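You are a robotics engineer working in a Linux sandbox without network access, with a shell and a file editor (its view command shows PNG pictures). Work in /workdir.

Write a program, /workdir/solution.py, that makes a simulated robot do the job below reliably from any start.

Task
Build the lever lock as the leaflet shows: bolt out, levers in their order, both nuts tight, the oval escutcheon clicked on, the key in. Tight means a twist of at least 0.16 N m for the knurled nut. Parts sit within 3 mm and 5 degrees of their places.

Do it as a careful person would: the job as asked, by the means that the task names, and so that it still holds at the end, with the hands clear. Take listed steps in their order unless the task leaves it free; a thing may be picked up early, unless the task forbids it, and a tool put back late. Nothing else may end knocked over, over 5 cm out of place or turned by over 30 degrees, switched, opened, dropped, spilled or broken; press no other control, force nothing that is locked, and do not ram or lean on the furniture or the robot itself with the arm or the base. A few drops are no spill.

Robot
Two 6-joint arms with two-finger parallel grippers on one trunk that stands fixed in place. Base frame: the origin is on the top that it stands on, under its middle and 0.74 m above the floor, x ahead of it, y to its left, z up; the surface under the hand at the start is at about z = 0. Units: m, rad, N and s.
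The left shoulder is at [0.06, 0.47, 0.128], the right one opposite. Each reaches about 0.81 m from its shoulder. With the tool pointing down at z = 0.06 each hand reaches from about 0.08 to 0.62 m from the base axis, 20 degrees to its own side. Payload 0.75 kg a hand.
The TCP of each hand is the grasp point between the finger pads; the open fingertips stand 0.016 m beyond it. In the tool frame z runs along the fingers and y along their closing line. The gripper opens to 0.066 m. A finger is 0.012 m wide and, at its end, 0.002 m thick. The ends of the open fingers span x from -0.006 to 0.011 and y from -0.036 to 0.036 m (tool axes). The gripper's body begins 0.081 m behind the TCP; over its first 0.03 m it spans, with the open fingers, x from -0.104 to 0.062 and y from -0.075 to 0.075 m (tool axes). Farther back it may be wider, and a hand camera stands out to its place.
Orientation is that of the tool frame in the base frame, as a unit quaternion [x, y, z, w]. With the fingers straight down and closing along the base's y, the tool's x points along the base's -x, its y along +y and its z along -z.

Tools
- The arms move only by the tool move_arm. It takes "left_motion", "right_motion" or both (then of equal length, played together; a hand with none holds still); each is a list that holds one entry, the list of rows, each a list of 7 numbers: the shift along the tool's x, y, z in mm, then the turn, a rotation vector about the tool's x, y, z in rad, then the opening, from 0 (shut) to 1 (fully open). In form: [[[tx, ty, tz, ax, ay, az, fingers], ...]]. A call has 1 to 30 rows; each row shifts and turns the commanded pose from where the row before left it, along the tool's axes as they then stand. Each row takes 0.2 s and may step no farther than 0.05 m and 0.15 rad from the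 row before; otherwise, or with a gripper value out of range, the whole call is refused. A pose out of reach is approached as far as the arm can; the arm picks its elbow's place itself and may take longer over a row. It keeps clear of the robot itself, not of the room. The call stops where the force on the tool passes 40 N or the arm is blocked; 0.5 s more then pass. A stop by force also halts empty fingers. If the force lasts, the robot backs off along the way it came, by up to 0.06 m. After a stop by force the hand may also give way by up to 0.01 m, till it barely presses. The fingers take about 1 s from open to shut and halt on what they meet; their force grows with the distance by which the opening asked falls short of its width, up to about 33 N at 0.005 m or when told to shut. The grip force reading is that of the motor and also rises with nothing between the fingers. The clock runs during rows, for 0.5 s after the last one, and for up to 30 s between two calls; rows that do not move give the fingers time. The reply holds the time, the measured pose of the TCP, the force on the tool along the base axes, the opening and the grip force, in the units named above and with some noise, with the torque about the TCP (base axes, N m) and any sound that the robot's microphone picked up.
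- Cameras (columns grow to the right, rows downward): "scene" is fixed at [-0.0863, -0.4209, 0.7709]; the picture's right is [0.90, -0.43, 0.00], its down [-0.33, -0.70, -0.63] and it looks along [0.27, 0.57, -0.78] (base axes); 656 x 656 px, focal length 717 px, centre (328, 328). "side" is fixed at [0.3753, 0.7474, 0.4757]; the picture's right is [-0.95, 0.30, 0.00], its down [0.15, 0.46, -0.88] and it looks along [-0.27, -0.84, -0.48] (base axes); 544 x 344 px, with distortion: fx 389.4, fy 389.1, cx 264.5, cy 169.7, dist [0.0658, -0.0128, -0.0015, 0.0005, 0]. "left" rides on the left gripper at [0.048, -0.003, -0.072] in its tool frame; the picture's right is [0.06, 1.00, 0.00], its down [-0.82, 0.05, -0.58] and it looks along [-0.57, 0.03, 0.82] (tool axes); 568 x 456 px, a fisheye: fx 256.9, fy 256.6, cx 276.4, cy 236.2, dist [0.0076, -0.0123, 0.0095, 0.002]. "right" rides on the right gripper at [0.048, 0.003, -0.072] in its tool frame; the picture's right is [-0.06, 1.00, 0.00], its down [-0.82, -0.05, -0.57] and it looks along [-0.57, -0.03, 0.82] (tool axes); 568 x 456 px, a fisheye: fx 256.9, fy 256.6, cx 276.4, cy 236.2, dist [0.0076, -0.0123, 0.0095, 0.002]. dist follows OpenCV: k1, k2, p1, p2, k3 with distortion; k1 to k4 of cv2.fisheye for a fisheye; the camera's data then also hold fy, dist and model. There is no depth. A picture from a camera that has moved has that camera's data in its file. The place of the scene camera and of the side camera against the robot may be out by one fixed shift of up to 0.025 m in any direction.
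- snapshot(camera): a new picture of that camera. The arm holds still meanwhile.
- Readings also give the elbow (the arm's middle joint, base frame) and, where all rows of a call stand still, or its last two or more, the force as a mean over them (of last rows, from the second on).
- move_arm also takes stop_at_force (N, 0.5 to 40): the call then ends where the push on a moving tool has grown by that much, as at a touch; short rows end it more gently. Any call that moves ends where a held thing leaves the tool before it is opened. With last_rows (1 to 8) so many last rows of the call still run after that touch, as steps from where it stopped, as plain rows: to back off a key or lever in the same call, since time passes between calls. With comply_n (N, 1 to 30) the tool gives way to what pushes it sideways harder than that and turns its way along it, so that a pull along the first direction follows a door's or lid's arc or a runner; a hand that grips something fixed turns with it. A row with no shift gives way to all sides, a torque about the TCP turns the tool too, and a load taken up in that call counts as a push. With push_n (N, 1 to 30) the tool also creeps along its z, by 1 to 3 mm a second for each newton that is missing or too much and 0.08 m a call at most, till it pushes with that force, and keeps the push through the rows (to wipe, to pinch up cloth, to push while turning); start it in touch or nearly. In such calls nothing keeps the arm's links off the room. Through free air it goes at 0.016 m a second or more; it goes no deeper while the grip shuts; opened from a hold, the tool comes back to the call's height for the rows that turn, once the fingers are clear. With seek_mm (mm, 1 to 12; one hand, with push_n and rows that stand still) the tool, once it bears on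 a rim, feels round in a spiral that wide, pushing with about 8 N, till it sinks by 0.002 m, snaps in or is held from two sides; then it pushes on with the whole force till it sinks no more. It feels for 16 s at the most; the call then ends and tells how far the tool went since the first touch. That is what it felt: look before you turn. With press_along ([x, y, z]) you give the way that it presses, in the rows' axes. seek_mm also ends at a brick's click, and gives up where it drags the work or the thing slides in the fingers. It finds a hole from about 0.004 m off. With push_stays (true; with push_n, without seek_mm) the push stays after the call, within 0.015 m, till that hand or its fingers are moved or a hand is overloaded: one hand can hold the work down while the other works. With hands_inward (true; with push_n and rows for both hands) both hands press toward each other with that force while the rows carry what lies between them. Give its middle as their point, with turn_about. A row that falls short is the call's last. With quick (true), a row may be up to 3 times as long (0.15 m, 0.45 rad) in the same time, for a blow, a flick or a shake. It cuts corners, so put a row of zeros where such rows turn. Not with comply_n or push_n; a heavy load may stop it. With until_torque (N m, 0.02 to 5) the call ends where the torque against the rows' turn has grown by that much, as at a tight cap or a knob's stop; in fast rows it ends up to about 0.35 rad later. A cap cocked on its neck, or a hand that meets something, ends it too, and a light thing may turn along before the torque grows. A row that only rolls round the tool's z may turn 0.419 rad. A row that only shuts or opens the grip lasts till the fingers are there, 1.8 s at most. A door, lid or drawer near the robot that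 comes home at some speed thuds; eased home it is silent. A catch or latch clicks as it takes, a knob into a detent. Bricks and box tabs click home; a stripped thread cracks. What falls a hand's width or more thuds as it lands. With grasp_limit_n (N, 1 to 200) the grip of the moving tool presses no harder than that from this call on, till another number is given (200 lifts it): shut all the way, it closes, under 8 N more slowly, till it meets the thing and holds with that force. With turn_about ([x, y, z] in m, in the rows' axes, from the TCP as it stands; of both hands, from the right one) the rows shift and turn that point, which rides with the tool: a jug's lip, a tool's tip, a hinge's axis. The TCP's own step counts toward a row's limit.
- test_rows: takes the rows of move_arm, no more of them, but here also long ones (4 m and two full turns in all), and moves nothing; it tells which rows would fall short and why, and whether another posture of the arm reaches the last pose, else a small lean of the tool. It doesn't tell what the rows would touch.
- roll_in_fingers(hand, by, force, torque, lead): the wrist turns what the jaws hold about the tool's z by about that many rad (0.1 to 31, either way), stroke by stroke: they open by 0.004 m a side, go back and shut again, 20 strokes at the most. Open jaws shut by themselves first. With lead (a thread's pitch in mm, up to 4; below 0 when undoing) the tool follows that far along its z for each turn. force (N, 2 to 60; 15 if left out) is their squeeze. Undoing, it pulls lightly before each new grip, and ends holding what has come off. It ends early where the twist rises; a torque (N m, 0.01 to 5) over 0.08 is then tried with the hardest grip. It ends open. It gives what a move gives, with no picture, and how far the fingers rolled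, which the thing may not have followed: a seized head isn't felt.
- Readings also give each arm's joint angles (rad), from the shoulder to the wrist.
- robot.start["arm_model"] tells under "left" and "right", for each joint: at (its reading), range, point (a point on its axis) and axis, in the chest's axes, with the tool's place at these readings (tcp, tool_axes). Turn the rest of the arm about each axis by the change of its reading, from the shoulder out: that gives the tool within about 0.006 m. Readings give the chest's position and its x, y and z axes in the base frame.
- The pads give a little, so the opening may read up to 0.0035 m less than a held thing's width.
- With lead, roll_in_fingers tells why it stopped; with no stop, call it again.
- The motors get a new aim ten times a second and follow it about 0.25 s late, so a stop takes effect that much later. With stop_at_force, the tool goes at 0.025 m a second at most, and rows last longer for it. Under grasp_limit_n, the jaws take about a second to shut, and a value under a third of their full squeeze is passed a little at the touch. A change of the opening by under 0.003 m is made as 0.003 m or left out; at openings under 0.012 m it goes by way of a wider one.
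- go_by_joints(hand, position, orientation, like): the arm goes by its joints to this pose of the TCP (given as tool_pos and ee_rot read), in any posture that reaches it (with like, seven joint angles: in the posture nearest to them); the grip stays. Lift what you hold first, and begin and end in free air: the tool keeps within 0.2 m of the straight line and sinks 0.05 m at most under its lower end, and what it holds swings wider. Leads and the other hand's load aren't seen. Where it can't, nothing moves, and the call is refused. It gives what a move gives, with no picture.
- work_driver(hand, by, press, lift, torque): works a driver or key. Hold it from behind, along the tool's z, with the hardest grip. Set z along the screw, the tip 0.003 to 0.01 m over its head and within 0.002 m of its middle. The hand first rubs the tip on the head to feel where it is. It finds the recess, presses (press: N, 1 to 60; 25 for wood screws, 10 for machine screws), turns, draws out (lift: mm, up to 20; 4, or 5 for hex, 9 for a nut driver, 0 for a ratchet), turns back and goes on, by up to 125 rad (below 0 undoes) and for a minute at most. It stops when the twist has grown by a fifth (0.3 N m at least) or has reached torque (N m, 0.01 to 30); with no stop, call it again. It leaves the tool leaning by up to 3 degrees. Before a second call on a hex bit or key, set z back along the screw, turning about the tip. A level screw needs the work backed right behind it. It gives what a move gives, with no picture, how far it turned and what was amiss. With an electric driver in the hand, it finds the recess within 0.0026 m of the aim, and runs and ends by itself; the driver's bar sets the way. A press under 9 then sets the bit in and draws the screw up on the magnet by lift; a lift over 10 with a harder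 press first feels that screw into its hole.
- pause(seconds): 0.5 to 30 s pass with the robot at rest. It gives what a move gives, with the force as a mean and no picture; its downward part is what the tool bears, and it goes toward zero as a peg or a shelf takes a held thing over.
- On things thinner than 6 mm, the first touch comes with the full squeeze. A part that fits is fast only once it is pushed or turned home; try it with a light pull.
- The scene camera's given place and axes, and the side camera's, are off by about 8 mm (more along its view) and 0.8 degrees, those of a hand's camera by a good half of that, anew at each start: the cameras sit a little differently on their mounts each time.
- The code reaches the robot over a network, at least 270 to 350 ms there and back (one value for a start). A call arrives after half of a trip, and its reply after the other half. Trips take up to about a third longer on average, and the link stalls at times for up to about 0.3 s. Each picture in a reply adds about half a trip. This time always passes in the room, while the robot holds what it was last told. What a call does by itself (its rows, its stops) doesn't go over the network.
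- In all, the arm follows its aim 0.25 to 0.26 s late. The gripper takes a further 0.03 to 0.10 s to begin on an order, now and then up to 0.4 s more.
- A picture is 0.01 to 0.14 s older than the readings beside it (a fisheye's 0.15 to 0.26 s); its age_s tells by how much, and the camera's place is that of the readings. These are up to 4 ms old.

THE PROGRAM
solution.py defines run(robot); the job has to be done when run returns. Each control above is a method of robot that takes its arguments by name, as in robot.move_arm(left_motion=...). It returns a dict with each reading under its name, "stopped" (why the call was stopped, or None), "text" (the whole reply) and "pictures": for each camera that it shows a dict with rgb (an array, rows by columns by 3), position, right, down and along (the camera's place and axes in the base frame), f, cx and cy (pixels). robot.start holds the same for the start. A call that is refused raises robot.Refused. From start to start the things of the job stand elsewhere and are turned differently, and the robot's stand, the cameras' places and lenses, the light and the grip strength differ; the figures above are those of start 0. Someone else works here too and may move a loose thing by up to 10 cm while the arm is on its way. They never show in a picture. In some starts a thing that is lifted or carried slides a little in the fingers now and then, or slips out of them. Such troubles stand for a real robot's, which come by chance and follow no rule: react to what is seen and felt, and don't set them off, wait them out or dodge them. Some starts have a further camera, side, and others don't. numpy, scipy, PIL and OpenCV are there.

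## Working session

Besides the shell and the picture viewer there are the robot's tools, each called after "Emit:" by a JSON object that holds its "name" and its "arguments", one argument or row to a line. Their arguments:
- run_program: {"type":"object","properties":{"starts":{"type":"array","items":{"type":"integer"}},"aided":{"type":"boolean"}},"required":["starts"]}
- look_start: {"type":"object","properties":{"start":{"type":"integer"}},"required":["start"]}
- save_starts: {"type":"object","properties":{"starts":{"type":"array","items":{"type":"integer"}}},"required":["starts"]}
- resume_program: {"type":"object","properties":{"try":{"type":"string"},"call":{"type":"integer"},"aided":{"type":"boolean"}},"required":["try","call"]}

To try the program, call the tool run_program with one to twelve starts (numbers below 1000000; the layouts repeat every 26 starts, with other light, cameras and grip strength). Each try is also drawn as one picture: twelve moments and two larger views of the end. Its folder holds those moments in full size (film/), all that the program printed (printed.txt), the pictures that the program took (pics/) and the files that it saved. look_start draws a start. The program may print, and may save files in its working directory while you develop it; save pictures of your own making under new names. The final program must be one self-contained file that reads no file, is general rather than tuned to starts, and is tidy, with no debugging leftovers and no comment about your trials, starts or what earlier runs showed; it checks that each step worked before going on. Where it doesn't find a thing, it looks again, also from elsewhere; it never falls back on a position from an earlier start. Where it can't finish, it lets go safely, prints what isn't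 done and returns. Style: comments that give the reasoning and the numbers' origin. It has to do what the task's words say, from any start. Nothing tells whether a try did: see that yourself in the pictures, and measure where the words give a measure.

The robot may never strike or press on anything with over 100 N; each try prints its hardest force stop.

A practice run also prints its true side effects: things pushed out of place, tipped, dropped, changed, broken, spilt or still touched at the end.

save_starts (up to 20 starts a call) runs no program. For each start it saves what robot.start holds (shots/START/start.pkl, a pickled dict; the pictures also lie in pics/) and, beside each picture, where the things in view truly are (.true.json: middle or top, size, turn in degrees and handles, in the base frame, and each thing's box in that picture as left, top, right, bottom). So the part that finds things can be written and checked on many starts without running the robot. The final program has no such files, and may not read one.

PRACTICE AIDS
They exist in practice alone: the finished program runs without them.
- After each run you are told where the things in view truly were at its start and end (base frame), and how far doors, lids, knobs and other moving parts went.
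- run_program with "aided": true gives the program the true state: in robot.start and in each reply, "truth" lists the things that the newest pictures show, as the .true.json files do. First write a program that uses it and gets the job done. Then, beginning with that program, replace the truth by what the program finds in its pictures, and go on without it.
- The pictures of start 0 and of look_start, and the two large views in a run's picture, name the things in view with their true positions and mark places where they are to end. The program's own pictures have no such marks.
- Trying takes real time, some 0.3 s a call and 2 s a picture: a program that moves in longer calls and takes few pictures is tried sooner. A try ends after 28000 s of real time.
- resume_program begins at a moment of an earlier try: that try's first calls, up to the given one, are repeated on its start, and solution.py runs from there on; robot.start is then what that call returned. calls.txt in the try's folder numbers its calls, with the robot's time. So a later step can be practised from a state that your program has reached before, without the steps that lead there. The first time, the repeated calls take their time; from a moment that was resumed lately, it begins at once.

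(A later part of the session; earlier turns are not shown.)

```bash
cd /workdir; cat src/e_parts.py src/k_planning.py
```

```text
# --------------------------------------------------------------------------------------
# The kit, measured in close hand pictures. The world frame has its origin under the middle
# of the case, on the board; the bolt shoots along +y. Each part's own axes are those of the
# world once it is in its place.
# --------------------------------------------------------------------------------------

TABLE = -12.0                       # the board is 12 mm thick
BOARD = (-141, 129, -300, 300)
FLOOR, RIM = 3.0, 23.0              # heights of the case's floor and of its walls
PIVOT, KEYHOLE, BOSS = (22, -34), (-10, 8), (-16.5, 7.9)
STUDS = [(41, 49), (-34, -48)]
STUD_TOP, PIVOT_TOP = 36.0, 33.0
THREAD, PITCH = 5.5, 0.8            # a nut slides down its stud to this height, and is screwed from there
HOLDER = (-76, -250)                # the hole of the key's holder
PLATE, LEVER = 3.0, 2.5             # thickness of the bolt's plate and of a lever
CAP = 2.0                           # and of the cap's plate
LEAFLET = (193, 420, 265)           # how far it leans back, its width and its height


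def case_prisms():
    wall = [(35.6, 62), (48.5, 62), (50, 60.5), (50, -60.5), (48.5, -62), (-48.5, -62), (-50, -60.5), (-50, 60.5),
            (-48.5, 62), (8.4, 62), (8.4, 59), (-47, 59), (-47, -59), (47, -59), (47, 59), (35.6, 59)]
    prisms = [Prism(wall, FLOOR, RIM), Prism(rounded_box(-50, 50, -62, 62, 2), 0, FLOOR, rims=""),
              Prism(oval(*KEYHOLE, 5.8), FLOOR, 7, [oval(*KEYHOLE, 3)], rims="t"),
              Prism(oval(*PIVOT, 3), FLOOR, 30, rims=""), Prism(oval(*PIVOT, 1.8), 30, PIVOT_TOP, rims="t"),
              Prism(box(36.75, 38.5, -27.8, 7.8), FLOOR, 11.2, rims="tb")]
    for stud in STUDS:
        prisms += [Prism(oval(*stud, 4.1), FLOOR, RIM, rims="t"), Prism(oval(*stud, 2.5), RIM, STUD_TOP, rims="ts")]
    for side in (1, -1):            # the ward block's two pins, and the two ends of the comb's pocket
        prisms += [Prism(oval(-34, 8 + 18 * side, 2.35), FLOOR, 15.5, rims=""),
                   Prism(oval(-34, 8 + 18 * side, 1.3), 15.5, 18, rims="t")]
        end = np.array([(47, 22.85), (38.5, 22.85), (38.5, 17.8), (36.75, 17.8), (36.75, 24.6), (47, 24.6)])
        prisms.append(Prism(end * (1, side) + (0, -10), FLOOR, 19))
    return prisms


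def fixture_prisms():
    """The case, the blocks that hold it, the key's holder and the board's label."""
    corner = np.array([(50, 48), (59, 48), (59, 71), (38, 71), (38, 62), (50, 62)])
    return case_prisms() + [Prism(corner * (a, b), 0, 9, rims="") for a in (1, -1) for b in (1, -1)] + [
        Prism(box(-19, 15, -12, 12) + HOLDER, 0, 26, [box(-14.5, 3.2, -3.2, 3.2) + HOLDER], rims=""),
        Prism(box(-138, -123.5, 195.5, 293), -1, 0, rims="t", sparse=2)]


def board_prisms():
    """The board, two pegs, and the stands of the escutcheon and of the levers."""
    return [Prism(box(*BOARD), TABLE, 0, rims="tb", sparse=3), Prism(oval(-106, -135, 10, 22), 0, 10, rims=""),
            *(Prism(oval(x, -262, 2, corners=8), 0, 7, rims="") for x in (14, 75)),
            *(Prism(box(x - 6, x + 6, y - 4, y + 56), 0, 10, rims="") for x in (69, -6, -81) for y in (120, 225))]


class Grip:
    """The pads close along `axis` on a part that is `width` wide there, their tips 3 mm beyond
    `centre`. The hand may pitch about that axis, and stay up to `give` mm higher to keep
    clear. A grip that is not `final` only serves to turn the part over or to move it; one
    with a `cost` is a second choice."""

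    def __init__(self, centre, axis, width, give, pitches=(0,), final=True, pad=PAD, cost=0):
        self.width, self.give, self.final, self.cost = width, give, final, cost
        across = turn(Z, 90 * axis[0]) @ turn(X, 90 * axis[2]) @ turn(Y, 90 * axis[2])
        self.holds = [pose(centre) @ turn(axis, pitch) @ across @ turn(Z, yaw) @ DOWN @ shift(-pad, 0, 3 - TIP)
                      for pitch in pitches for yaw in (0, 180)]


ANY_PITCH, SOME_PITCH = np.arange(-180, 180, 7.5), np.arange(-50, 51, 10)


class Part:
    """`seat` is its place in the lock; it first meets the lock `entry` mm above that, and may be
    let go `drop` mm above it. It shows its `colour` round the point `mark`. `alike` are moves
    after which it is the same, `rests` the ways that it can lie on a flat top."""

    def __init__(self, name, shape, colour, seat, grips, entry, drop, mark=None, alike=(), rests=()):
        self.name, self.shape, self.colour, self.seat = name, shape, colour, seat
        self.grips, self.entry, self.drop = grips, entry, drop
        self.mark = shape.middle if mark is None else np.array(mark, float)
        self.alike, self.rests = [np.eye(4), *alike], [np.eye(4), *rests]
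        self.close_up = shape       # its shape with all that shows while it is in the hand
        self.pose = None            # where it was seen last
        self.placed = False         # on or in the lock, though perhaps not yet fast
        self.failures = []          # tool poses at which it could not be taken

    def lying(self, turned, spot, level):
        """Its pose when it is turned that way, with its mark over the spot, on a top at that level."""
        x, y, _ = carry(turned, self.mark)
        return shift(spot[0] - x, spot[1] - y, level - carry(turned, self.shape.corners)[:, 2].min()) @ turned

    def nearest_rest(self, T):
        """What is left of that pose once the nearest way of lying flat is taken out of it."""
        return min((T @ alike @ inverse(rest) for rest in self.rests for alike in self.alike), key=tilt_of)

    def levelled(self, T):
        """That pose; if it is within 4 degrees of lying flat, it is made to lie quite flat."""
        left, middle = self.nearest_rest(T), pose(carry(T, self.shape.middle))
        return middle @ turn(np.cross(left[:3, 2], Z), tilt_of(left)) @ inverse(middle) @ T if tilt_of(left) < 4 else T

    def apart(self, A, B):
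        """How far two poses of it differ: (mm, degrees)."""
        middle = pose(self.shape.middle)
        return min((gap(A @ alike @ middle, B @ middle) for alike in self.alike), key=lambda both: both[1])

    @property
    def middle(self):
        return carry(self.pose, self.shape.middle)


def comb():
    # Six bright leaves, one for each lever, show on both sides and leave a dark strip below.
    # From afar they run together, and only their common outline is seen.
    body, corners = [Prism(box(-3.6, 3.6, -22, 22), 0, 19)], box(-20.3, 20.3, 3.1, 17.4)
    gaps = [((-20.3, z), (20.3, z)) for leaf in range(5) for z in np.array([4.7, 5.75]) + leaf * LEVER]
    outline, stripes = ([((3.85 * side, *a), (3.85 * side, *b), side * X) for side in (1, -1) for a, b in lines]
                        for lines in (list(zip(corners, np.roll(corners, 1, 0))), gaps))
    part = Part("spring comb", Shape(body, outline, 1.5), "blued", shift(42.75, -10, FLOOR),
                [Grip((-2.6, 0, 16), Y, 44, 1), Grip((0, 0, 10), Y, 44, 4.5, ANY_PITCH, False),
                 Grip((0, 0, 10), X, 7.7, 4, final=False), Grip((0, 0, 9.5), Z, 19, 2, (0, 180), False)],
                16, 4, alike=[turn(Z, 180)], rests=[turn(Y, 90)])
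    part.close_up = Shape(body, outline + stripes, 1.5)
    return part


def ward():
    half = np.array([(-6, 23), (-5, 24), (15, 24), (16, 23), (16, 13.2), (12.6, 11), (8.7, 4.2)])
    outline = np.vstack([half, half[::-1] * (1, -1)])
    shape = Shape([Prism(outline, 0, 16, [oval(0, y, 2.65, corners=16) for y in (18, -18)])], spacing=1.5)
    return Part("ward block", shape, "brass", shift(-34, 8, FLOOR),
                [Grip((4, 0, 10), Y, 48, 3), Grip((5, 0, 8), Y, 48, 4, ANY_PITCH, False),
                 *(Grip((5, y, 9), X, 22, 3, SOME_PITCH, False) for y in (18, -18))], 15, 2,
                rests=[turn(Y, 90), turn(Y, -90)])


def bolt():
    plate = [(13, -7.3), (13, 70), (-13, 70), (-13, 46), (-8, 46), (-8, 37.3), (-13, 37.3), (-13, -7.3)]
    shape = Shape([Prism(plate, 0, 4, [box(-3.5, 3.5, -3.8, 14.8)], rims="t"), Prism(box(-13, 13, 70, 110), 0, 18),
                   Prism(box(-2, 2, 46, 50), 4, 25.5, rims="ts")], spacing=1.5)
    return Part("bolt", shape, "brass", shift(*PIVOT, FLOOR),
                [Grip((0, 90, 11), Y, 40, 3), Grip((0, 105, 12), X, 26, 2),
                 Grip((0, 90, 9), Y, 40, 3, ANY_PITCH, False), Grip((0, 85, 9), X, 26, 4, SOME_PITCH, False)],
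                PIVOT_TOP - FLOOR, 2, (0, 90, 8), rests=[turn(Y, 90), turn(Y, -90)])


def lever(colour, level, belly, slot):
    """The levers differ in how far their belly stands out and in where the gate's slot is."""
    outline = [(14, 20), (14, 61), (-12, 61), (-belly, 56), (2.9 - belly, 42), (-belly, 28), (-12, 20),
               (-9.1, -4), (-4, -9), (4, -9), (10, -4)]
    gate = [(side * x + (slot if x < 2 else 0), y) for side in (1, -1) for x, y in
            [(4.3, 33.1), (4.3, 38.8), (1.6, 38.8), (1.6, 45.1), (4.3, 45.1), (4.3, 51)][::side]]
    shape = Shape([Prism(outline, 0, LEVER, [oval(0, 0, 3.3), gate], rims="t")],
                  [((14, 27.8, LEVER), (-belly, 27.8, LEVER), Z)], 1.5)
    height = FLOOR + PLATE + level * LEVER
    # The fingers have the most room in the case at its head. Near its shoulder, though, an arm
    # can only get at the other end. It may drop the last bit once it is on the bolt's stump.
    grips = [Grip(((14 - belly) / 2, y, 1.2), X, 14 + belly, 2.3, SOME_PITCH[2:-2], cost=cost) for y, cost in ((57.5, 0), (25, 4))]
    grips.append(Grip((0.7, 2, 1.2), X, 22, 2.3, SOME_PITCH[1:-1], cost=7))
    return Part(colour + " lever", shape, colour, shift(*PIVOT, height), grips,
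                PIVOT_TOP - height, min(26 - height, 10), (0, 13, LEVER))


def cap():
    a = np.radians(np.linspace(-140, 140, 17))
    keyhole = np.vstack([3.1 * np.c_[np.cos(a), np.sin(a)], [(-2.6, 1.85), (-14.8, 1.85), (-14.8, -1.85), (-2.6, -1.85)]])
    holes = [oval(*stud, 2.9) for stud in STUDS] + [oval(*PIVOT, 3.7), box(18.6, 25.5, -1.9, 17.9)]
    shape = Shape([Prism(rounded_box(-50, 50, -62, 62, 3), 0, CAP, holes, rims="t"),
                   Prism(oval(*BOSS, 31.4, 18.9, 32), CAP, 13, [keyhole + KEYHOLE]),
                   Prism(oval(*BOSS, 31.4, 18.9, 32), 13, 15, [oval(*BOSS, 29, 17.2, 32)], rims="t")])
    return Part("cap", shape, "steel", shift(z=RIM), [Grip((*BOSS, 8), Y, 40, 3)], STUD_TOP - RIM, 1, (0, 0, CAP))


def nut(stud):
    hole = [oval(0, 0, 2.7, corners=16)]
    shape = Shape([Prism(oval(0, 0, 11.7), 5, 14, hole), Prism(oval(0, 0, 5.5, corners=16), 0, 5, hole)], spacing=1.5)
    # The final grip has the nut on the tool's own axis, about which the wrist will turn it.
    return Part("nut", shape, "brass", shift(*stud, RIM + CAP),
                [Grip((0, 0, 9.5), Y, 23.4, 1.5, pad=0), Grip((0, 0, 9.5), Y, 23.4, 3, ANY_PITCH, False),
                 Grip((0, 0, 7), Z, 14, 2, final=False)],
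                STUD_TOP - RIM - CAP, 0, alike=[turn(Z, a) for a in range(15, 360, 15)], rests=[turn(Y, 90), turn(Y, 180)])


def escutcheon():
    # A shallow, shiny dome: only its outline and its slot show steadily.
    slot = [(*corner, 3) for corner in rounded_box(-9.8, 9.8, -3.3, 3.3, 2.5)]
    shape = Shape([Prism(oval(0, 0, 28.2, 16.6, 32), 0, 1, rims="t"), Prism(oval(0, 0, 22, 11), 1, 3, rims="")],
                  [(a, b, Z) for a, b in zip(slot, slot[1:] + slot[:1])], 1.5)
    return Part("escutcheon", shape, "steel", shift(*BOSS, RIM + 13),
                [Grip((0, 0, 2), Y, 33, 2), Grip((0, 0, 2), X, 56.4, 2, cost=4)], 2, 4, alike=[turn(Z, 180)])


def key():
    shape = Shape([Prism(oval(0, 0, 2.65, corners=16), 0, 57, rims="bs"),
                   Prism(oval(0, 70, 14, corners=32), -1.9, 1.9, [oval(0, 70, 7.7)], turn(X, 90)),
                   Prism(box(-13.2, -2, -1.2, 1.2), 5.5, 17)], spacing=1.5)
    grip = Grip((0, 0, 70), X, 28, 5, ANY_PITCH)
    # From straight above, the hand's camera would see the ring alone and not where the tip is.
    grip.holds = [hold for hold in grip.holds if abs(carry(hold, (48, 0, -72))[1]) > 40]
    return Part("key", shape, "steel", shift(*KEYHOLE, FLOOR), [grip], RIM + 16 - FLOOR, 3, (0, 0, 60),
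                rests=[turn(X, 90), turn(X, -90)])


def kit():
    """The parts in the order of the leaflet's steps."""
    levers = [("red", 19.0, -1.4), ("white", 13.2, 1.6), ("blue", 16.1, 0.1),
              ("black", 21.0, -2.4), ("green", 14.6, 0.8), ("purple", 17.6, -0.7)]
    return [comb(), ward(), bolt(), *(lever(colour, level, *cut) for level, (colour, *cut) in enumerate(levers)),
            cap(), *map(nut, STUDS), escutcheon(), key()]

# --------------------------------------------------------------------------------------
# Planning: how to take a part, and where to set it down if it has to be taken anew
# --------------------------------------------------------------------------------------

LOOK = 45                           # the hand looks at a part from this far above its grip
STEEPEST = 54                       # leaning more, the hand's camera would be on the table

# Places on the board and the table where a part may be set down if nothing else lies there.
STAGES = [(-5, -105), (-10, -150), (20, -200), (90, -150), (90, -90), (90, -20), (90, 40), (-95, -60), (-95, 0),
          (-95, 60), (31, 190), (-44, 190), (60, -345), (-20, -345), (-175, 60), (60, 340)]


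def upward(tool):
    """The way off a part: as straight up as the pads allow. One mm of height."""
    way = Z - tool[2, 1] * tool[:3, 1]
    return way / way[2]


def above(tool, height):
    return pose(height * upward(tool)) @ tool


def lean_of(tool):
    return 180 - tilt_of(tool)


def strain(arm, tool, height, opening=WIDEST):
    """A cost for the arm's posture at the tool's pose and that high over it; infinite out of reach."""
    q = arm.solve(tool, opening=opening)
    high = None if q is None else arm.solve(above(tool, height), q, opening=opening)
    if high is None or abs(high[5] - q[5]) > 1:
        return np.inf
    tight = 0.7 - high[2], 0.5 - q[4], abs(q[5]) - 2.8, (22 - arm.clearance(q, opening)) / 40
    return 10 * np.maximum(tight, 0).sum() + lean_of(tool) / 30


class Take:
    """A way to take a part: `hold` is the tool's pose in the frame of the part once that has
    been turned by `alike`; `put` is where the part is set down, or None if it goes to its seat."""

    def __init__(self, arm, grip, alike, hold, opening, cost):
        self.arm, self.grip, self.alike, self.hold, self.opening, self.cost = arm, grip, alike, hold, opening, cost
        self.put = None


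def takes(arm, part, at, relief, rest=None):
    """The ways, best first, in which the arm can take the part at that pose without touching
    anything else, so that it can then be seated or, with `rest`, be set down that way."""
    found = []
    # A round part is taken with level pads; of its turns, every second one is enough.
    is_round = len(part.alike) > 2
    alikes = part.alike[::2] if is_round and abs(at[2, 2]) > 0.95 else part.alike
    for grip in (grip for grip in part.grips if grip.final or rest is not None):
        for hold in (hold for hold in grip.holds if lean_of(hold if rest is None else rest @ hold) < STEEPEST):
            for alike in alikes:
                tool = at @ alike @ hold
                if lean_of(tool) > STEEPEST or abs(tool[2, 1]) > (0.14 if is_round else 0.6):
                    continue
                for spare in (16, 10, 5, 3):
                    openings = (grip.width - 2, min(grip.width + spare, WIDEST))
                    rise = max(relief.rise(tool, openings, 1) + 0.7, 0)
                    if rise <= grip.give:
                        tool = above(tool, rise)
                        cost = grip.cost + strain(arm, tool, LOOK, openings[1]) + 8 / spare + rise / 3
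                        cost += 1.5 * (relief.rise(tool, openings, 4) > 0)
                        cost += 3 * sum(max(gap(tool, failed)) < 10 for failed in part.failures)
                        found.append(Take(arm, grip, alike, inverse(at @ alike) @ tool, openings[1], cost))
                        break
    return sorted((take for take in found if take.cost < np.inf), key=lambda take: take.cost)


def seating(arm, part, hold, width, relief):
    """The best (cost, seat, height of letting go) for a part that is held that way."""
    options = [(np.inf, part.seat, 0)]
    for alike in part.alike:
        tool = part.seat @ alike @ hold
        drop = max(relief.rise(tool, (width - 3, width + 3)) + 0.3, 0)
        if drop <= part.drop + 1 and lean_of(tool) < STEEPEST:
            # The nearer the camera is to the part's origin, its hole or tip, the better it guides.
            far = np.linalg.norm((hold @ arm.mount)[:3, 3])
            options.append((strain(arm, tool, part.entry + 10) + drop / 3 + far / 15, part.seat @ alike, min(drop, part.drop)))
    return min(options, key=lambda option: option[0])


def setting(arm, put, hold, width, relief):
    """A cost for setting a part down at `put` that is held that way."""
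    tool = put @ hold
    drop = max(relief.rise(tool, (width - 3, min(width + 10, WIDEST)), 3) + 0.3, 0)
    return strain(arm, tool, 25) + drop if drop < 2 else np.inf


def stages(part, rest, relief):
    """The poses at which the part can lie on bare, level ground with room round it."""
    for spot in STAGES:
        on_board = beyond_board(np.array(spot)) < 0
        level = 0 if on_board else TABLE
        for yaw in range(0, 360, 30):
            put = part.lying(turn(Z, yaw) @ rest, spot, level)
            corners = carry(put, part.shape.corners)
            if relief.under(corners, 12).max() <= level and (not on_board or beyond_board(corners).max() < -8):
                yield put


def plan_direct(scene, part, at, relief, tries=8):
    """The best way to take the part from that pose straight to its seat, or None. The case is
    on the left arm's side; but the key's holder may be so far off that the right arm does better."""
    arms = scene.arms if part.name == "key" else [scene.left]
    options = [take for arm in arms for take in takes(arm, part, at, relief)[:tries]]
    for take in options:
        take.cost += seating(take.arm, part, take.hold, take.grip.width, relief)[0]
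    return min((take for take in options if take.cost < np.inf), key=lambda take: take.cost, default=None)


def plan_staging(scene, part, rest, relief):
    """The best way to set the part down in that rest, at a place from which it can go on."""
    ready = tilt_of(rest) < 45 or part.name == "key"       # from there it is to go straight to its seat
    firsts = [take for arm in scene.arms for take in takes(arm, part, part.pose, relief, rest)[:5]]
    best, known = None, {}
    for put in stages(part, rest, relief) if firsts else ():
        cost, take = min(((take.cost + setting(take.arm, put, take.hold, take.grip.width, relief), take)
                          for take in firsts), key=lambda option: option[0])
        if cost >= (best[0] if best else np.inf):
            continue
        # An upright round part is the same at any turn, so its place alone tells what can follow.
        key = np.round(put[:3, 3] if ready and len(part.alike) > 2 else put, 1).tobytes()
        if key not in known:
            nexts = [plan_direct(scene, part, put, relief, 1)] if ready else \
                    [take for arm in scene.arms for take in takes(arm, part, put, relief, np.eye(4))]
            known[key] = min((take.cost for take in nexts if take), default=np.inf)
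        if cost + known[key] < (best[0] if best else np.inf):
            best = cost + known[key], take, put
    if best:
        best[1].put = best[2]
        return best[1]


def plan(scene, part):
    """The next take, or None. A part that cannot go straight to its seat, as it lies too far off
    or the wrong way, is first set down elsewhere; leaning from one side to the other in between,
    a hand turns it by up to a quarter turn. Where even that fails, it is moved as it lies."""
    relief = scene.relief(part)
    take = plan_direct(scene, part, part.pose, relief)
    for rest in sorted(part.rests, key=tilt_of)[part.name == "key":]:      # the key cannot stand on its tip
        take = take or plan_staging(scene, part, rest, relief)
    return take
```

```bash
cd /workdir; cat src/m_handling.py src/n_steps.py
```

```text
# --------------------------------------------------------------------------------------
# Handling
# --------------------------------------------------------------------------------------

# How far a part may be from where it is expected: mm along and degrees about x, y and z.
AT_REST = (5, 5, 2, 1.5, 1.5, 6)
JUST_SEEN = (1.5, 1.5, 1.5, 1, 1, 2)
ON_ITS_PINS = (0.5, 0.5, 4, 2, 2, 3)
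ON_A_RIM = (3, 3, 1.5, 3, 3, 5)
IN_HAND = (1, 0.7, 1, 1, 2, 1.5)        # in the tool's axes, at the pads
SLID = (6, 1, 6, 3, 10, 3)


def slid_poses(view, shape, T, pads, others):
    """For each swing of a held part about the pads, the likeliest slide between them."""
    shifts = grid(np.arange(-7, 7.1, 0.7), [0], np.arange(-5, 9.1, 0.7)) @ pads[:3, :3].T
    for angle in (0, 3, -3, 6, -6, 10, -10, 14, -14, 19, -19, 24, -24, 30, -30):
        swung = pads @ turn(Y, angle) @ inverse(pads) @ T
        outline = index, pixels, _, weights = view.outline(shape, swung, others)
        if len(index):
            slides = view.project(carry(swung, shape.points[index]) + shifts[:, None]) - pixels
            scores = view.matches(outline, slides, 1) / weights.sum() - 0.005 * np.linalg.norm(shifts, axis=1)
            yield pose(shifts[scores.argmax()]) @ swung


def check_hand(scene, arm):
    """Sees how the part sits in the fingers. It is taken to sit as before, unless it is seen
    clearly better once it has slid between the pads or swung about them."""
    part = arm.held
    if not arm.holds:
        raise Trouble("the %s slipped out of the fingers" % part.name)
    view, others = scene.look(arm), scene.things(part)
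    pads, prior = arm.tool @ shift(PAD, 0, TIP - 3), arm.tool @ inverse(arm.anchor)
    firm, loose = (doubt(sigmas, inverse(prior) @ pads) for sigmas in (IN_HAND, SLID))
    part.pose = fit(part.shape, part.pose, [view], firm, prior=prior, others=others).pose
    best = view.evidence(part.close_up, part.pose, others)
    best += 30 + 0.3 * max(best, 0)
    for T in slid_poses(view, part.close_up, prior, pads, others):
        T = fit(part.close_up, T, [view], loose, (2, 1.5), prior, others).pose
        mm, degrees = gap(pads, T @ inverse(prior) @ pads)
        evidence = view.evidence(part.close_up, T, others) - 3 * mm - 2 * degrees
        if evidence > best:
            best, part.pose, arm.anchor = evidence, T, inverse(T) @ arm.tool
    arm.hold = inverse(part.pose) @ arm.tool


def check_place(scene, arm, part, first):
    """Sees where exactly the part lies under the hand; gives by how much (mm, degrees) that differs."""
    view = scene.look(arm)
    found = scene.track(part, [view], part.pose, *((AT_REST, 24) if first else (JUST_SEEN, 8)))
    if first:
        rate(part, found, [Foreground(view, scene.ground())], scene.relief(part), scene.things(part))
    # The upright key mirrors what is round it, so that few of its edges show.
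    if found.rating < PLAUSIBLE - 0.1 and found.support < (0.25 if stands_in_holder(part) else 0.55):
        raise Trouble("the %s is not where it was" % part.name)
    before, part.pose = part.pose, part.levelled(found.pose)
    return part.apart(before, part.pose)


def pick(scene, part, take):
    arm = take.arm
    part.pose, arm.fingers = part.pose @ take.alike, take.opening
    for _ in range(3):
        scene.travel(arm, above(part.pose @ take.hold, LOOK))
        if max(check_place(scene, arm, part, True)) < 8:
            break
    arm.reach(above(part.pose @ take.hold, 12), 2.2)
    check_place(scene, arm, part, False)
    tool = part.pose @ take.hold
    rise = scene.relief(part).rise(tool, (take.grip.width - 2, take.opening)) + 0.7
    tool = above(tool, np.clip(rise, 0, 2))
    if arm.reach(tool, 1.0, stride=6) > 2.5 and arm.reach(tool, 1.5, stride=6) > 3:
        raise Trouble("the fingers do not get down beside the " + part.name)
    # The pads will centre the part between them and turn it square to them.
    miss = as_step(inverse(part.pose @ take.hold) @ arm.tool)
    arm.grip(0)
    arm.held, arm.width = part, take.grip.width
    arm.hold = arm.anchor = take.hold @ as_pose(miss * (1, 0, 1, 0, 1, 0))
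    if not arm.holds:
        raise Trouble("the grip missed the " + part.name)
    arm.reach(above(arm.tool, 40 if stands_in_holder(part) else 20), stride=8)
    check_hand(scene, arm)
    arm.anchor = arm.hold


def withdraw(scene, arm, height=35):
    """Takes the empty hand straight up."""
    arm.held, target = None, above(arm.tool, height)
    arm.reach(target if arm.line(target) else above(arm.tool, height / 2), 5, stride=10)


def let_go(scene, arm, spare):
    scene.carry_along(arm)
    arm.grip(arm.width + spare)
    withdraw(scene, arm)
    arm.grip(WIDEST)


def set_down(scene, arm, put):
    part = arm.held
    scene.travel(arm, above(put @ arm.hold, 12))
    check_hand(scene, arm)
    tool = put @ arm.hold
    arm.reach(above(tool, 5), 1.5)
    arm.reach(above(tool, max(scene.relief(part).rise(tool, (arm.width - 3, arm.width + 10)), -1)), stride=3, touching=True)
    let_go(scene, arm, 10)
    part.pose = put


def fetch(scene, part, in_doubt):
    """Gets the part into a hand, held so that it can be seated; gives that arm."""
    for _ in range(7):
        # The first pictures, from afar, are only trusted for a part that can lie but one way.
        sure = not in_doubt and part.pose is not None and (len(part.rests) == 1 or stands_in_holder(part))
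        take = plan(scene, part) if sure else None
        if take is None:
            find(scene, part)
            take = plan(scene, part)
        if take is None:
            raise Trouble("no way to take the " + part.name)
        part.failures.append(part.pose @ take.alike @ take.hold)
        pick(scene, part, take)
        part.failures.pop()
        if take.put is None:
            return take.arm
        set_down(scene, take.arm, take.put)
        in_doubt = False
    raise Trouble("the %s does not come to lie upright" % part.name)


def wiggle(arm, seat, hold, radius):
    """Rubs a part over its seat, at the height at which it is held up and with a light push, in
    circles that grow and shrink, so that it finds its way in."""
    level, path = shift(z=(arm.tool - seat @ hold)[2, 3]) @ seat, []
    for a in np.linspace(0, 10 * np.pi, 51):
        size = radius * np.sin(a / 10)
        at = level @ shift(size * np.cos(a), size * np.sin(a)) @ turn(Z, 0.7 * size * np.sin(0.6 * a))
        path.append(arm.solve(at @ hold, arm.q, 0.1))
    if all(q is not None for q in path):
        arm.follow(np.array(path) + arm.push(4), stride=radius, touching=True)


def align(scene, arm, hover):
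    """Brings the held part to the pose over its seat, as exactly as friction allows."""
    for _ in range(3):
        arm.reach(hover @ arm.hold, 0.8)
        check_hand(scene, arm)
        off = as_step(inverse(hover) @ arm.held.pose)
        if np.hypot(*off[:2]) < 0.9 and np.abs(off[3:]).max() < 1:
            return


def sink(scene, arm, seat, height):
    """Lowers the held part to that height over its seat; tells whether it got there."""
    part, aim = arm.held, shift(z=height) @ seat
    for radius in (0, 1.4, 2.4):
        if radius:
            wiggle(arm, seat, arm.hold, radius)
        arm.reach(aim @ arm.hold, stride=4, touching=True)
        check_hand(scene, arm)
        off = as_step(inverse(aim) @ part.pose)
        if off[2] < 1.5 and np.hypot(*off[3:5]) < 3:
            return True
    return False


def lead_in(scene, arm):
    """Takes the held part over its pins or into its hole, down to where it is let go."""
    part = arm.held
    for _ in range(5):
        cost, seat, drop = seating(arm, part, arm.hold, arm.width, scene.relief(part))
        if cost == np.inf:
            raise Trouble("the %s cannot be seated as it is held" % part.name)
        hover = shift(z=part.entry + 3) @ seat
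        if part.name == "cap":      # it will hide the case, so the hand takes its bearings beside it
            scene.travel(arm, shift(0, -50, 5) @ hover @ arm.hold)
            scene.look(arm)
        if max(gap(part.pose, hover)) > 8:
            scene.travel(arm, shift(z=5) @ hover @ arm.hold)
            check_hand(scene, arm)
        align(scene, arm, hover)
        if part.name == "nut":      # it only goes as far as the thread's start
            drop = THREAD
        heights = [h for h in (part.entry - 7, part.entry - 16) if h > drop + 3] + [drop]
        if all(sink(scene, arm, seat, height) for height in heights):
            return seat, drop
        arm.reach(shift(z=hover[2, 3] - part.pose[2, 3]) @ arm.tool, 3, stride=6)
        check_hand(scene, arm)
    raise Trouble("the %s does not go in" % part.name)


def put_away(scene, arm):
    """After trouble: frees the hand, and sets down what it still holds as well as it can."""
    part = arm.held
    scene.carry_along(arm)
    if arm.holds:
        arm.reach(above(arm.tool, max(RIM + 20 - carry(part.pose, part.shape.corners)[:, 2].min(), 1)), 5, stride=8)
        check_hand(scene, arm)
        if part.name == "key":      # it goes back into its holder
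            scene.travel(arm, shift(*HOLDER, 36) @ arm.hold)
            align(scene, arm, shift(*HOLDER, 30))
            sink(scene, arm, shift(*HOLDER), 2)
            let_go(scene, arm, 12)
        else:
            relief = scene.relief(part)
            set_down(scene, arm, min((put for rest in part.rests for put in stages(part, rest, relief)), key=lambda put:
                                     setting(arm, put, arm.hold, arm.width, relief) + gap(put, part.pose)[1] / 30))
    elif arm not in scene.parked:
        if part:                    # it will have fallen straight down
            part.pose = part.lying(part.pose, carry(part.pose, part.mark), scene.relief(part).under(part.middle[None], 0)[0])
        arm.held = None
        arm.grip(max(arm.opening + 4, arm.fingers))
        withdraw(scene, arm, max(70 - arm.tool[2, 3], 5))

# --------------------------------------------------------------------------------------
# The leaflet's steps
# --------------------------------------------------------------------------------------

TWIST = 0.25                        # N m; 0.16 is asked for, and the reading is good to about 0.05


def check_seat(scene, arm, part, pinned=True):
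    """Makes sure that the part is down in its place, or on it if it is not yet `pinned` there;
    if one picture leaves doubt, by more. Gives the pose at which it is seen."""
    seat = min((part.seat @ alike for alike in part.alike), key=lambda T: gap(T, part.pose)[1])
    sigmas, aside, high, askew = (ON_ITS_PINS, 1.8, 1.5, 4) if pinned else (ON_A_RIM, 6, 4, 12)
    views, middle = [], pose(part.shape.middle)
    for view in itertools.chain([scene.look(arm)], looks(scene, carry(seat, part.shape.middle), 62)):
        views.append(view)
        found = scene.track(part, views, seat, sigmas, 8 if pinned else 16)
        part.pose, off = found.pose, as_step(inverse(seat @ middle) @ found.pose @ middle)
        part.placed = found.support > 0.45 and np.hypot(*off[:2]) < aside and off[2] < high and np.abs(off[3:]).max() < askew
        if part.placed:
            part.pose = seat
            return found.pose
        if len(views) == 3:
            break
    raise Trouble("the %s is not down in its place" % part.name)


def place(scene, arm, part):
    """From the hand into the lock. A nut stays in the fingers, on top of its stud."""
    seat, drop = lead_in(scene, arm)
    arm.heard = ""
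    if part.name == "nut":
        arm.held, part.placed = None, True
        return
    if part.name == "bolt":
        # The levers' gates only go over its stump if it is right out, with its slot's end at the pivot.
        arm.reach(shift(0, 1.2, drop) @ seat @ arm.hold, stride=2, touching=True)
    let_go(scene, arm, 12 if part.name in ("cap", "key") else 3)       # there is little room in the case
    if part.name != "escutcheon":
        check_seat(scene, arm, part)


def screw_down(scene, nut):
    """Rolls the nut down its stud, about six turns, till it holds against the twist and a further
    try gets no farther than the pads slip."""
    arm, width, has_held = scene.left, nut.grips[0].width, False
    for _ in range(6):
        # The hand wanders a little with each stroke, so it is set true on the stud before each call.
        on_stud = shift(z=nut.pose[2, 3] - nut.seat[2, 3]) @ nut.seat
        tool = on_stud @ turn(Z, yaw_of(arm.tool @ DOWN)) @ nut.grips[0].holds[0]
        if gap(arm.tool, tool)[0] > 10:
            arm.fingers = width + 12
            scene.travel(arm, above(tool, 15))
        if arm.fingers > 0:
            arm.reach(tool, 1.0, stride=4)
        reply = arm.read(scene.robot.roll_in_fingers(hand=arm.hand, by=20, force=15, lead=PITCH, torque=TWIST))
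        arm.fingers, arm.slack = arm.opening, np.zeros(6)
        if arm.opening < width + 4:     # a tight nut can lever the fingers off, so that they shut
            arm.grip(width + 12)
        sunk = min(reply["fingers rolled"] * PITCH / (2 * np.pi), on_stud[2, 3] - nut.seat[2, 3])
        found = scene.track(nut, [scene.look(arm)], shift(z=-sunk) @ on_stud, ON_ITS_PINS, 8)
        nut.pose, nut.placed = found.pose, found.support > 0.4
        if not nut.placed:
            raise Trouble("the nut has come off its stud")
        if has_held and reply["fingers rolled"] < 4:
            withdraw(scene, arm)
            arm.grip(WIDEST)
            try:
                return check_seat(scene, arm, nut)
            finally:                # it is on its thread, whatever is seen
                nut.placed = True
        has_held = "torque asked for" in (reply["stopped"] or "")
    raise Trouble("the nut does not come tight")


def click_on(scene, part):
    """The escutcheon may lie on the rim of its recess, which is only 0.7 mm wider all round. Two
    fingertips, set beside the ends of its slot, rub it in lightly and then press till it snaps."""
    arm = scene.left
    seen = check_seat(scene, arm, part, pinned=False)
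    tips = min((downward(0, 0, 3, yaw) @ shift(-PAD, 0, -TIP) for yaw in (90, -90)),
               key=lambda T: strain(arm, part.pose @ T, 30) + gap(part.pose @ T, arm.tool)[1] / 90)
    if "snap" not in arm.heard:
        arm.fingers, on_it = 27, pose((seen - part.pose)[:3, 3] * (1, 1, 0)) @ part.pose @ tips
        scene.travel(arm, above(on_it, 12))
        scene.look(arm)
        arm.reach(above(on_it, 4), 1.0)
        arm.reach(above(on_it, -1.5), stride=3, touching=True)
        wiggle(arm, part.pose, tips, 3)
        for newtons in (15, 22, 28, 34):
            if "snap" not in arm.heard:
                arm.press(newtons)
        withdraw(scene, arm)
        arm.grip(WIDEST)
    if "snap" not in arm.heard:
        raise Trouble("the escutcheon does not click on")
    check_seat(scene, arm, part)


def assemble(scene, part):
    """One step, taken up again from wherever the part has got to if something goes wrong."""
    for attempt in range(6):
        try:
            for arm in scene.arms if attempt else ():
                put_away(scene, arm)
            if not part.placed:
                place(scene, fetch(scene, part, attempt > 0), part)
            if part.name == "nut":
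                screw_down(scene, part)
            if part.name == "escutcheon":
                click_on(scene, part)
            return True
        except Trouble as trouble:
            print("Trouble:", trouble)
    return False


def run(robot):
    scene = Scene(robot)
    to_do = list(scene.parts)
    try:
        survey(scene)
        while to_do and assemble(scene, to_do[0]):
            part = to_do.pop(0)
            if part.name == "cap":
                scene.fix(part)
    except (Trouble, robot.Refused) as trouble:
        print("Trouble:", trouble)
    for arm in scene.arms:
        try:
            put_away(scene, arm)
            scene.park(arm)
        except (Trouble, robot.Refused) as trouble:
            print("Trouble:", trouble)
    print("Not done: " + ", ".join(part.name for part in to_do) if to_do else "The lock is built.")
```

```bash
cd /workdir; cat src/g_relief.py src/l_finding.py; cat s18.py; cat o2 | head -60
```

```text
# --------------------------------------------------------------------------------------
# Keeping clear: a map of heights, and points on the hand that have to stay above it
# --------------------------------------------------------------------------------------

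class Relief:
    """The height of everything on the table in 1 mm cells, also widened by some margins."""
    CORNER = np.array([-360, -640])
    CELLS = grid(np.arange(860), np.arange(1240), [0]).reshape(1240, 860, 3)[..., :2].astype(np.int16) + CORNER.astype(np.int16)

    def __init__(self, ground, things):
        heights = np.full(ground.shape, TABLE, np.float32)
        bodies = [(carry(T, prism.corners), prism, T) for shape, T in things for prism in shape.prisms]
        for corners, prism, T in sorted(bodies, key=lambda body: body[0][:, 2].max()):
            if tilt_of(T @ prism.frame) < 3:
                rings = [carry(T @ prism.frame, np.c_[ring, np.full(len(ring), prism.z1)])[:, :2] for ring in prism.rings]
            else:
                rings = [cv2.convexHull(corners[:, :2].astype(np.float32))[:, 0]]
            cv2.fillPoly(heights, [np.round(8 * (ring - self.CORNER)).astype(np.int32) for ring in rings],
                         float(corners[:, 2].max()), shift=3)
        self.maps = {0: np.maximum(heights, ground)}

    def under(self, points, margin):
        if margin not in self.maps:
            self.maps[margin] = widen(self.maps[0], margin) if margin > 0 else -widen(-self.maps[0], -margin)
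        cells = np.clip(np.round(points[:, :2] - self.CORNER).astype(int), 0, (859, 1239))
        return self.maps[margin][cells[:, 1], cells[:, 0]]

    def rise(self, tool, openings, margin=0, load=(), floor=TABLE):
        """How far the hand has to rise for its fingers, at all the openings, and for the points
        of its load to be just clear of what is within `margin` of them. The body keeps 4 mm."""
        near = carry(tool, np.vstack([side for opening in openings for side in both_fingers(FINGER, opening)]
                                     + [np.reshape(load, (-1, 3))]))
        far = carry(tool, BODY)
        return max((np.maximum(self.under(near, margin), floor) - near[:, 2]).max(), (self.under(far, 9) - far[:, 2]).max() + 4)


def route(arm, target, relief, load=()):
    """Joint angles that take the hand up, over all that is on the way, and down to the target.
    If the hand's long side would sweep into something tall, the wrist rolls first or last,
    or the hand goes by way of the open space over the case."""
    goal = arm.solve(target, room=0.3)
    if goal is None:
        return None
    start, openings = arm.tool, (arm.opening, arm.fingers)
    low = min(start[2, 3], target[2, 3])
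    for height in low + np.array([0, 10, 20, 35, 50, 75, 100, 140, 190]):
        up, down = (arm.line(shift(z=max(height - T[2, 3], 0)) @ T, q, 20) for T, q in ((start, arm.q), (target, goal)))
        if up is None or down is None:
            break
        a, b = up[-1], down[-1]
        vias = [[], [np.r_[b[:5], a[5]]], [np.r_[a[:5], b[5]]]]
        hub = arm.solve(shift(z=height) @ DOWN)
        if height > 100 and hub is not None:
            vias.append([np.r_[hub[:5], a[5]], np.r_[hub[:5], b[5]]])
        for via in vias:
            across = [q for c, d in zip([a] + via, via + [b])
                      for q in np.linspace(c, d, int(np.abs((d - c) * np.maximum(LEVERAGE, 130)).max() / 9) + 2)]
            tools = [arm.tool_at(q) for q in across]
            if min(map(arm.clearance, across)) < min(arm.clearance(a), arm.clearance(b), 20) - 1:
                continue
            # Near its ends the way may be as tight as the ends themselves are. Far from them it
            # stays over any low part, in case that is not where it was seen.
            free = [min(gap(T, end)[0] + gap(T, end)[1] for end in (start, target)) for T in tools]
            if all(relief.rise(T, openings, 9 if room > 30 else 2, load, 20 if room > 60 else TABLE) < -min(8, room / 3)
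                   for T, room in zip(tools, free)):
                return up + across + down[-2::-1] + [goal]
    return None

# --------------------------------------------------------------------------------------
# Finding the parts
# --------------------------------------------------------------------------------------

# From these places (x, y, pitch), 180 mm up, the hand cameras cover the board and its surroundings.
LOOKOUTS = {"right": [(110, -195, 0), (130, -310, 0), (-60, -250, 10)],
            "left": [(140, -10, 0), (140, 170, 0), (-60, 160, 8)]}
PLAUSIBLE = 0.5                     # the least rating at which a part is taken to be there


def look_from(scene, arm, tool):
    """A list with the picture from that pose; an empty one if the hand has no way there."""
    arm.fingers = WIDEST
    try:
        scene.travel(arm, tool)
    except NoWay:
        return []
    return [scene.look(arm)]


def overlook(scene, arm, offset=(0, 0, 0)):
    """Pictures from the arm's lookouts, all shifted by the offset."""
    views = []
    for x, y, pitch in LOOKOUTS[arm.hand]:
        tool = shift(*offset) @ downward(x, y, 180, 0, pitch)
        if strain(arm, tool, 0) < np.inf and scene.relief().rise(tool, (WIDEST,), 9) < -8:
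            views += look_from(scene, arm, tool)
    return views


def looks(scene, spot, height):
    """Yields pictures of the spot from that high over it, each from another side."""
    relief, sides = scene.relief(), []
    for arm in scene.arms:
        options = []
        for yaw, pitch in grid(range(-180, 180, 30), (0, 15, 30), [0])[:, :2]:
            # The camera stands 40 mm aside, as flat metal glares when it is seen from straight above.
            tool = pose(spot) @ downward(0, 0, 0, yaw, pitch) @ shift(-8, 0, -height)
            cost = strain(arm, tool, 0)
            if cost < 6 and relief.rise(tool, (WIDEST,), 9) < -8:
                options.append((cost + pitch / 15 + abs(arm.solve(tool, opening=WIDEST)[5] - arm.q[5]), yaw, tool))
        for _, yaw, tool in sorted(options, key=lambda option: option[0]):
            if all(abs(wrap(yaw - side)) > 75 for side in sides):
                sides.append(yaw)
                yield from look_from(scene, arm, tool)


def search(scene, part, foregrounds, empty=()):
    """Gives the part the likeliest pose in the foregrounds away from the `empty` spots, or none.
    Places at which known things lie are tried last: it may have fallen on one of them."""
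    part.pose, best = None, PLAUSIBLE
    relief, things = scene.relief(), scene.things()
    for known in (things, []):
        for spot in candidates(part, *top_view(foregrounds, known), 6):
            for found in examine(part, spot, foregrounds, relief, things)[:1]:
                middle = carry(found.pose, part.shape.middle)
                if found.rating > best and all(np.linalg.norm(middle - other) > 12 for other in empty):
                    part.pose, best = part.levelled(found.pose), found.rating
            if best > (PLAUSIBLE if part.name == "key" else 0.9):
                break
        if part.pose is not None:
            return


def survey(scene):
    """Finds the case, the leaflet and, roughly, all parts. Those that are the most distinct come
    first, so that they are not taken for others."""
    views = []
    for arm in (scene.right, scene.left):
        views += [scene.find_case(arm)] + overlook(scene, arm)
    scene.leaflet = find_leaflet(views)
    foregrounds = [Foreground(view, scene.ground()) for view in views]
    order = ("cap", "lever", "bolt", "escutcheon", "block", "nut", "key", "comb")
    for part in sorted(scene.parts, key=lambda part: order.index(part.name.split()[-1])):
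        search(scene, part, foregrounds)


def inspect(scene, part):
    """Looks closely at where the part is thought to be, from more sides till it is clear how it
    lies. Tells whether it is there."""
    spot, foregrounds, best = carry(part.pose, part.mark), [], None
    for view in itertools.islice(looks(scene, part.middle, 62), 3):
        foregrounds.append(Foreground(view, scene.ground()))
        best, *others = examine(part, spot, foregrounds, scene.relief(part), scene.things(part))
        rival = max((other.rating for other in others if part.apart(other.pose, best.pose)[1] > 30), default=0)
        if best.rating > max(rival + 0.1, PLAUSIBLE + 0.1) or (best.rating < PLAUSIBLE and len(foregrounds) > 1):
            break
    if best is None or best.rating < PLAUSIBLE:
        return False
    part.pose = part.levelled(best.pose)
    return True


def find(scene, part):
    """Makes sure where the part is: by a close look at where it was seen last, else by pictures
    of all round there, else by pictures of the whole table, taken from new places each time."""
    empty = [] if part.pose is None else [part.middle]
    if empty and inspect(scene, part):
        return
    for offset in [None] * len(empty) + [(0, 0, -20), (-35, 40, 0), (30, -45, 20)]:
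        if offset is None:
            views = list(itertools.islice(looks(scene, empty[0], 150), 3))
        else:
            views, empty = [view for arm in (scene.right, scene.left) for view in overlook(scene, arm, offset)], []
        foregrounds = [Foreground(view, scene.ground()) for view in views]
        for _ in range(3 if views else 0):
            search(scene, part, foregrounds, empty)
            if part.pose is None:
                break
            if stands_in_holder(part) or inspect(scene, part):
                return
            empty.append(part.middle)
    part.pose = None
    raise Trouble("the %s was not found" % part.name)


def stands_in_holder(part):
    return part.name == "key" and part.pose is not None and np.linalg.norm(part.pose[:2, 3] - HOLDER) < 10
from dev import *
import time
def scene_views(run):
    L=log(run); s=int(run.split('start')[1]); sc=Scene(FakeRobot(s)); fixed=False
    for n,e in enumerate(L,1):
        if 'cam' not in e: continue
        for p,T in zip(sc.parts,e['parts']): p.pose=None if T is None else T.copy()
        if not fixed and e['tag'] in('nut','escutcheon','key'): sc.fix(sc.parts[9]); fixed=True
        sc.leaflet=e['leaflet']
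        yield n,e,sc
if __name__=='__main__':
  for run in sys.argv[1:]:
    S=[]
    for n,e,sc in scene_views(run):
        v=viewof(e); oth=sc.loose()
        f0=fit(sc.world,np.eye(4),[v],doubt((.1,.1,.1,.05,.05,.05)),(1.5,),others=oth)
        S.append((f0.count,f0.support))
        if f0.support<0.6 and f0.count>40:
            cov=doubt((4,4,4,1,1,1),e['tool']); t=time.time()
            starts=[T for _,T in sweep(v,sc.world,[shift(z=z) for z in(-4,0,4)],16,others=oth,keep=3)]
            f=max((fit(sc.world,T,[v],cov,(4,3,2,1.5),np.eye(4),oth) for T in starts),key=lambda f:f.support)
            d=as_step(inverse(e['tool'])@inverse(f.pose)@e['tool'])
            if f.support>f0.support+0.08: print(run,n,e['tag'],f'n{f0.count:.0f} {f0.support:.2f}->{f.support:.2f}',d,f'{time.time()-t:.1f}s',flush=True)
    S=np.array(S)
    print(run,len(S),[(lo,np.round(np.percentile(S[(S[:,0]>=lo)&(S[:,0]<hi),1],[5,25,50]),2)) for lo,hi in((10,40),(40,100),(100,250),(250,2000))],flush=True)
021_start39 20 spring comb n373 0.44->0.77 [-2.59  0.35  0.1  -0.12  0.46 -0.34] 0.3s
021_start39 23 spring comb n464 0.55->0.69 [ 1.75  2.23 -0.31 -0.05  0.13 -0.34] 0.3s
021_start39 32 spring comb n485 0.40->0.67 [ 2.98 -0.25 -0.17 -0.24  0.04 -0.21] 0.3s
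021_start39 35 spring comb n483 0.42->0.69 [ 3.03 -0.22 -0.14 -0.14  0.08 -0.06] 0.3s
021_start39 37 spring comb n456 0.42->0.68 [ 3.02 -0.24 -0.21 -0.19  0.04 -0.12] 0.2s
021_start39 39 spring comb n442 0.39->0.66 [ 3.15 -0.37 -0.24 -0.21  0.1  -0.11] 0.2s
021_start39 44 spring comb n441 0.37->0.66 [ 3.2  -0.72 -0.19 -0.19  0.15 -0.23] 0.2s
021_start39 49 spring comb n441 0.39->0.66 [ 3.07 -0.79 -0.16 -0.24  0.12 -0.21] 0.3s
021_start39 51 spring comb n442 0.38->0.67 [ 2.93 -0.79 -0.07 -0.19  0.1  -0.21] 0.2s
021_start39 54 spring comb n451 0.39->0.69 [ 3.01 -0.95 -0.03 -0.16  0.14 -0.18] 0.2s
021_start39 56 spring comb n441 0.35->0.66 [ 2.74 -1.16  0.06 -0.17  0.05 -0.27] 0.2s
021_start39 61 spring comb n461 0.39->0.67 [ 2.92 -1.25 -0.13 -0.17  0.16 -0.26] 0.2s
021_start39 66 spring comb n461 0.38->0.68 [ 2.82 -1.17  0.19 -0.08  0.11 -0.29] 0.2s
021_start39 68 spring comb n440 0.35->0.67 [ 2.77 -1.36  0.18 -0.11  0.09 -0.34] 0.2s
021_start39 70 spring comb n474 0.41->0.71 [ 3.14 -0.56 -0.48 -0.25  0.16 -0.19] 0.2s
021_start39 72 spring comb n477 0.44->0.68 [ 3.13 -0.62 -0.56 -0.3   0.18 -0.15] 0.2s
021_start39 74 spring comb n459 0.41->0.67 [ 3.04 -0.4  -0.41 -0.23  0.21 -0.05] 0.2s
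021_start39 79 spring comb n442 0.36->0.67 [ 3.3  -0.67 -0.41 -0.3   0.26 -0.15] 0.2s
021_start39 84 spring comb n462 0.40->0.67 [ 3.29 -0.67 -0.23 -0.31  0.28 -0.24] 0.2s
021_start39 86 spring comb n461 0.41->0.67 [ 3.18 -0.83 -0.16 -0.23  0.24 -0.12] 0.2s
021_start39 88 spring comb n563 0.40->0.70 [ 3.07 -0.71  0.08 -0.29  0.18 -0.17] 0.3s
021_start39 90 spring comb n459 0.49->0.64 [ 2.2  -0.56 -0.11 -0.02  0.09 -0.2 ] 0.3s
021_start39 98 spring comb n547 0.50->0.60 [ 1.26 -0.65  2.34 -0.02 -0.59 -0.19] 0.3s
021_start39 100 spring comb n583 0.52->0.62 [ 1.11  0.42 -5.78  0.31  1.61 -0.04] 0.3s
021_start39 102 spring comb n524 0.53->0.63 [ 1.3  -1.2   1.59 -0.04 -0.47 -0.41] 0.3s
021_start39 109 spring comb n466 0.55->0.67 [ 2.65 -0.61  0.06 -0.01 -0.15 -0.3 ] 0.3s
021_start39 111 spring comb n482 0.36->0.67 [ 2.42 -1.19  1.22 -0.06 -0.33 -0.47] 0.2s
021_start39 116 spring comb n439 0.34->0.69 [ 2.46 -1.16  0.97 -0.13 -0.37 -0.58] 0.2s
021_start39 121 spring comb n485 0.43->0.67 [ 3.02 -0.66  0.36 -0.21 -0.24 -0.31] 0.2s
021_start39 123 spring comb n464 0.41->0.67 [ 3.03 -0.55  0.15 -0.23 -0.21 -0.26] 0.3s
021_start39 128 spring comb n433 0.38->0.52 [ 1.58  1.34 -3.6   0.07  2.5   0.28] 0.2s
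021_start39 130 spring comb n432 0.39->0.50 [-0.22  0.43  0.66 -0.07  1.02 -0.01] 0.3s
021_start39 134 spring comb n583 0.48->0.74 [ 3.08 -0.09  0.29 -0.11 -0.29 -0.01] 0.3s
021_start39 136 spring comb n609 0.49->0.74 [ 3.08 -0.07  0.43 -0.13 -0.27  0.04] 0.3s
021_start39 425 cap n143 0.43->0.51 [ 0.26  2.4   0.84  0.02  0.41 -0.02] 0.3s
021_start39 427 cap n82 0.58->0.77 [ 0.55 -1.01 -2.    0.38 -0.24  0.01] 0.3s
021_start39 429 cap n84 0.57->0.72 [ 0.44  1.28 -1.79  0.2  -0.21 -0.01] 0.3s
021_start39 435 cap n74 0.51->0.61 [ 0.41 -1.76 -1.85  0.1   0.35  0.01] 0.3s
021_start39 454 nut n363 0.34->0.55 [ 0.24  0.53  2.04 -0.21  0.47  0.1 ] 0.4s
021_start39 236 [(10, array([0.46, 0.57, 0.71])), (40, array([0.49, 0.6 , 0.68])), (100, array([0.56, 0.64, 0.66])), (250, array([0.39, 0.55, 0.59]))]
021_start51 14  n460 0.55->0.65 [ 2.05  2.53  0.44 -0.06 -0.66 -0.01] 0.2s
021_start51 16  n338 0.38->0.65 [ 2.11  4.5  -3.31  0.32 -0.33  0.16] 0.2s
021_start51 18  n465 0.49->0.71 [ 1.31 -0.65 -4.36  0.35 -0.15  0.41] 0.2s
021_start51 49 spring comb n582 0.49->0.63 [-2.7  -1.51 -0.14  0.04  0.19  0.02] 0.2s
021_start51 51 spring comb n778 0.47->0.62 [ 1.35 -2.27 -0.33  0.2   0.17  0.13] 0.3s
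021_start51 53 spring comb n735 0.45->0.61 [ 1.48 -2.3  -0.18  0.16  0.11  0.14] 0.3s
021_start51 59 spring comb n584 0.53->0.61 [ 0.81 -1.42 -0.15 -0.1   0.04 -0.08] 0.2s
021_start51 165 white lever n54 0.53->0.72 [ 0.71  0.48 -1.03  0.45  0.25  0.2 ] 0.2s
021_start51 377 nut n338 0.54->0.62 [0.07 0.85 0.7  0.17 0.02 0.12] 0.4s
021_start51 414 nut n58 0.44->0.52 [ 0.7   0.62 -1.18  0.42  0.37 -0.04] 0.4s
021_start51 445 nut n64 0.57->0.66 [-0.88  0.39 -0.23  0.06  0.42 -0.13] 0.4s
021_start51 760 key n406 0.32->0.51 [ 0.92  1.56 -0.29  0.24  0.02 -0.16] 0.4s
021_start51 762 key n407 0.34->0.51 [ 1.22  1.19 -0.17  0.23  0.07 -0.14] 0.4s
021_start51 253 [(10, array([0.42, 0.48, 0.6 ])), (40, array([0.46, 0.51, 0.57])), (100, array([0.52, 0.6 , 0.64])), (250, array([0.47, 0.53, 0.58]))]
```

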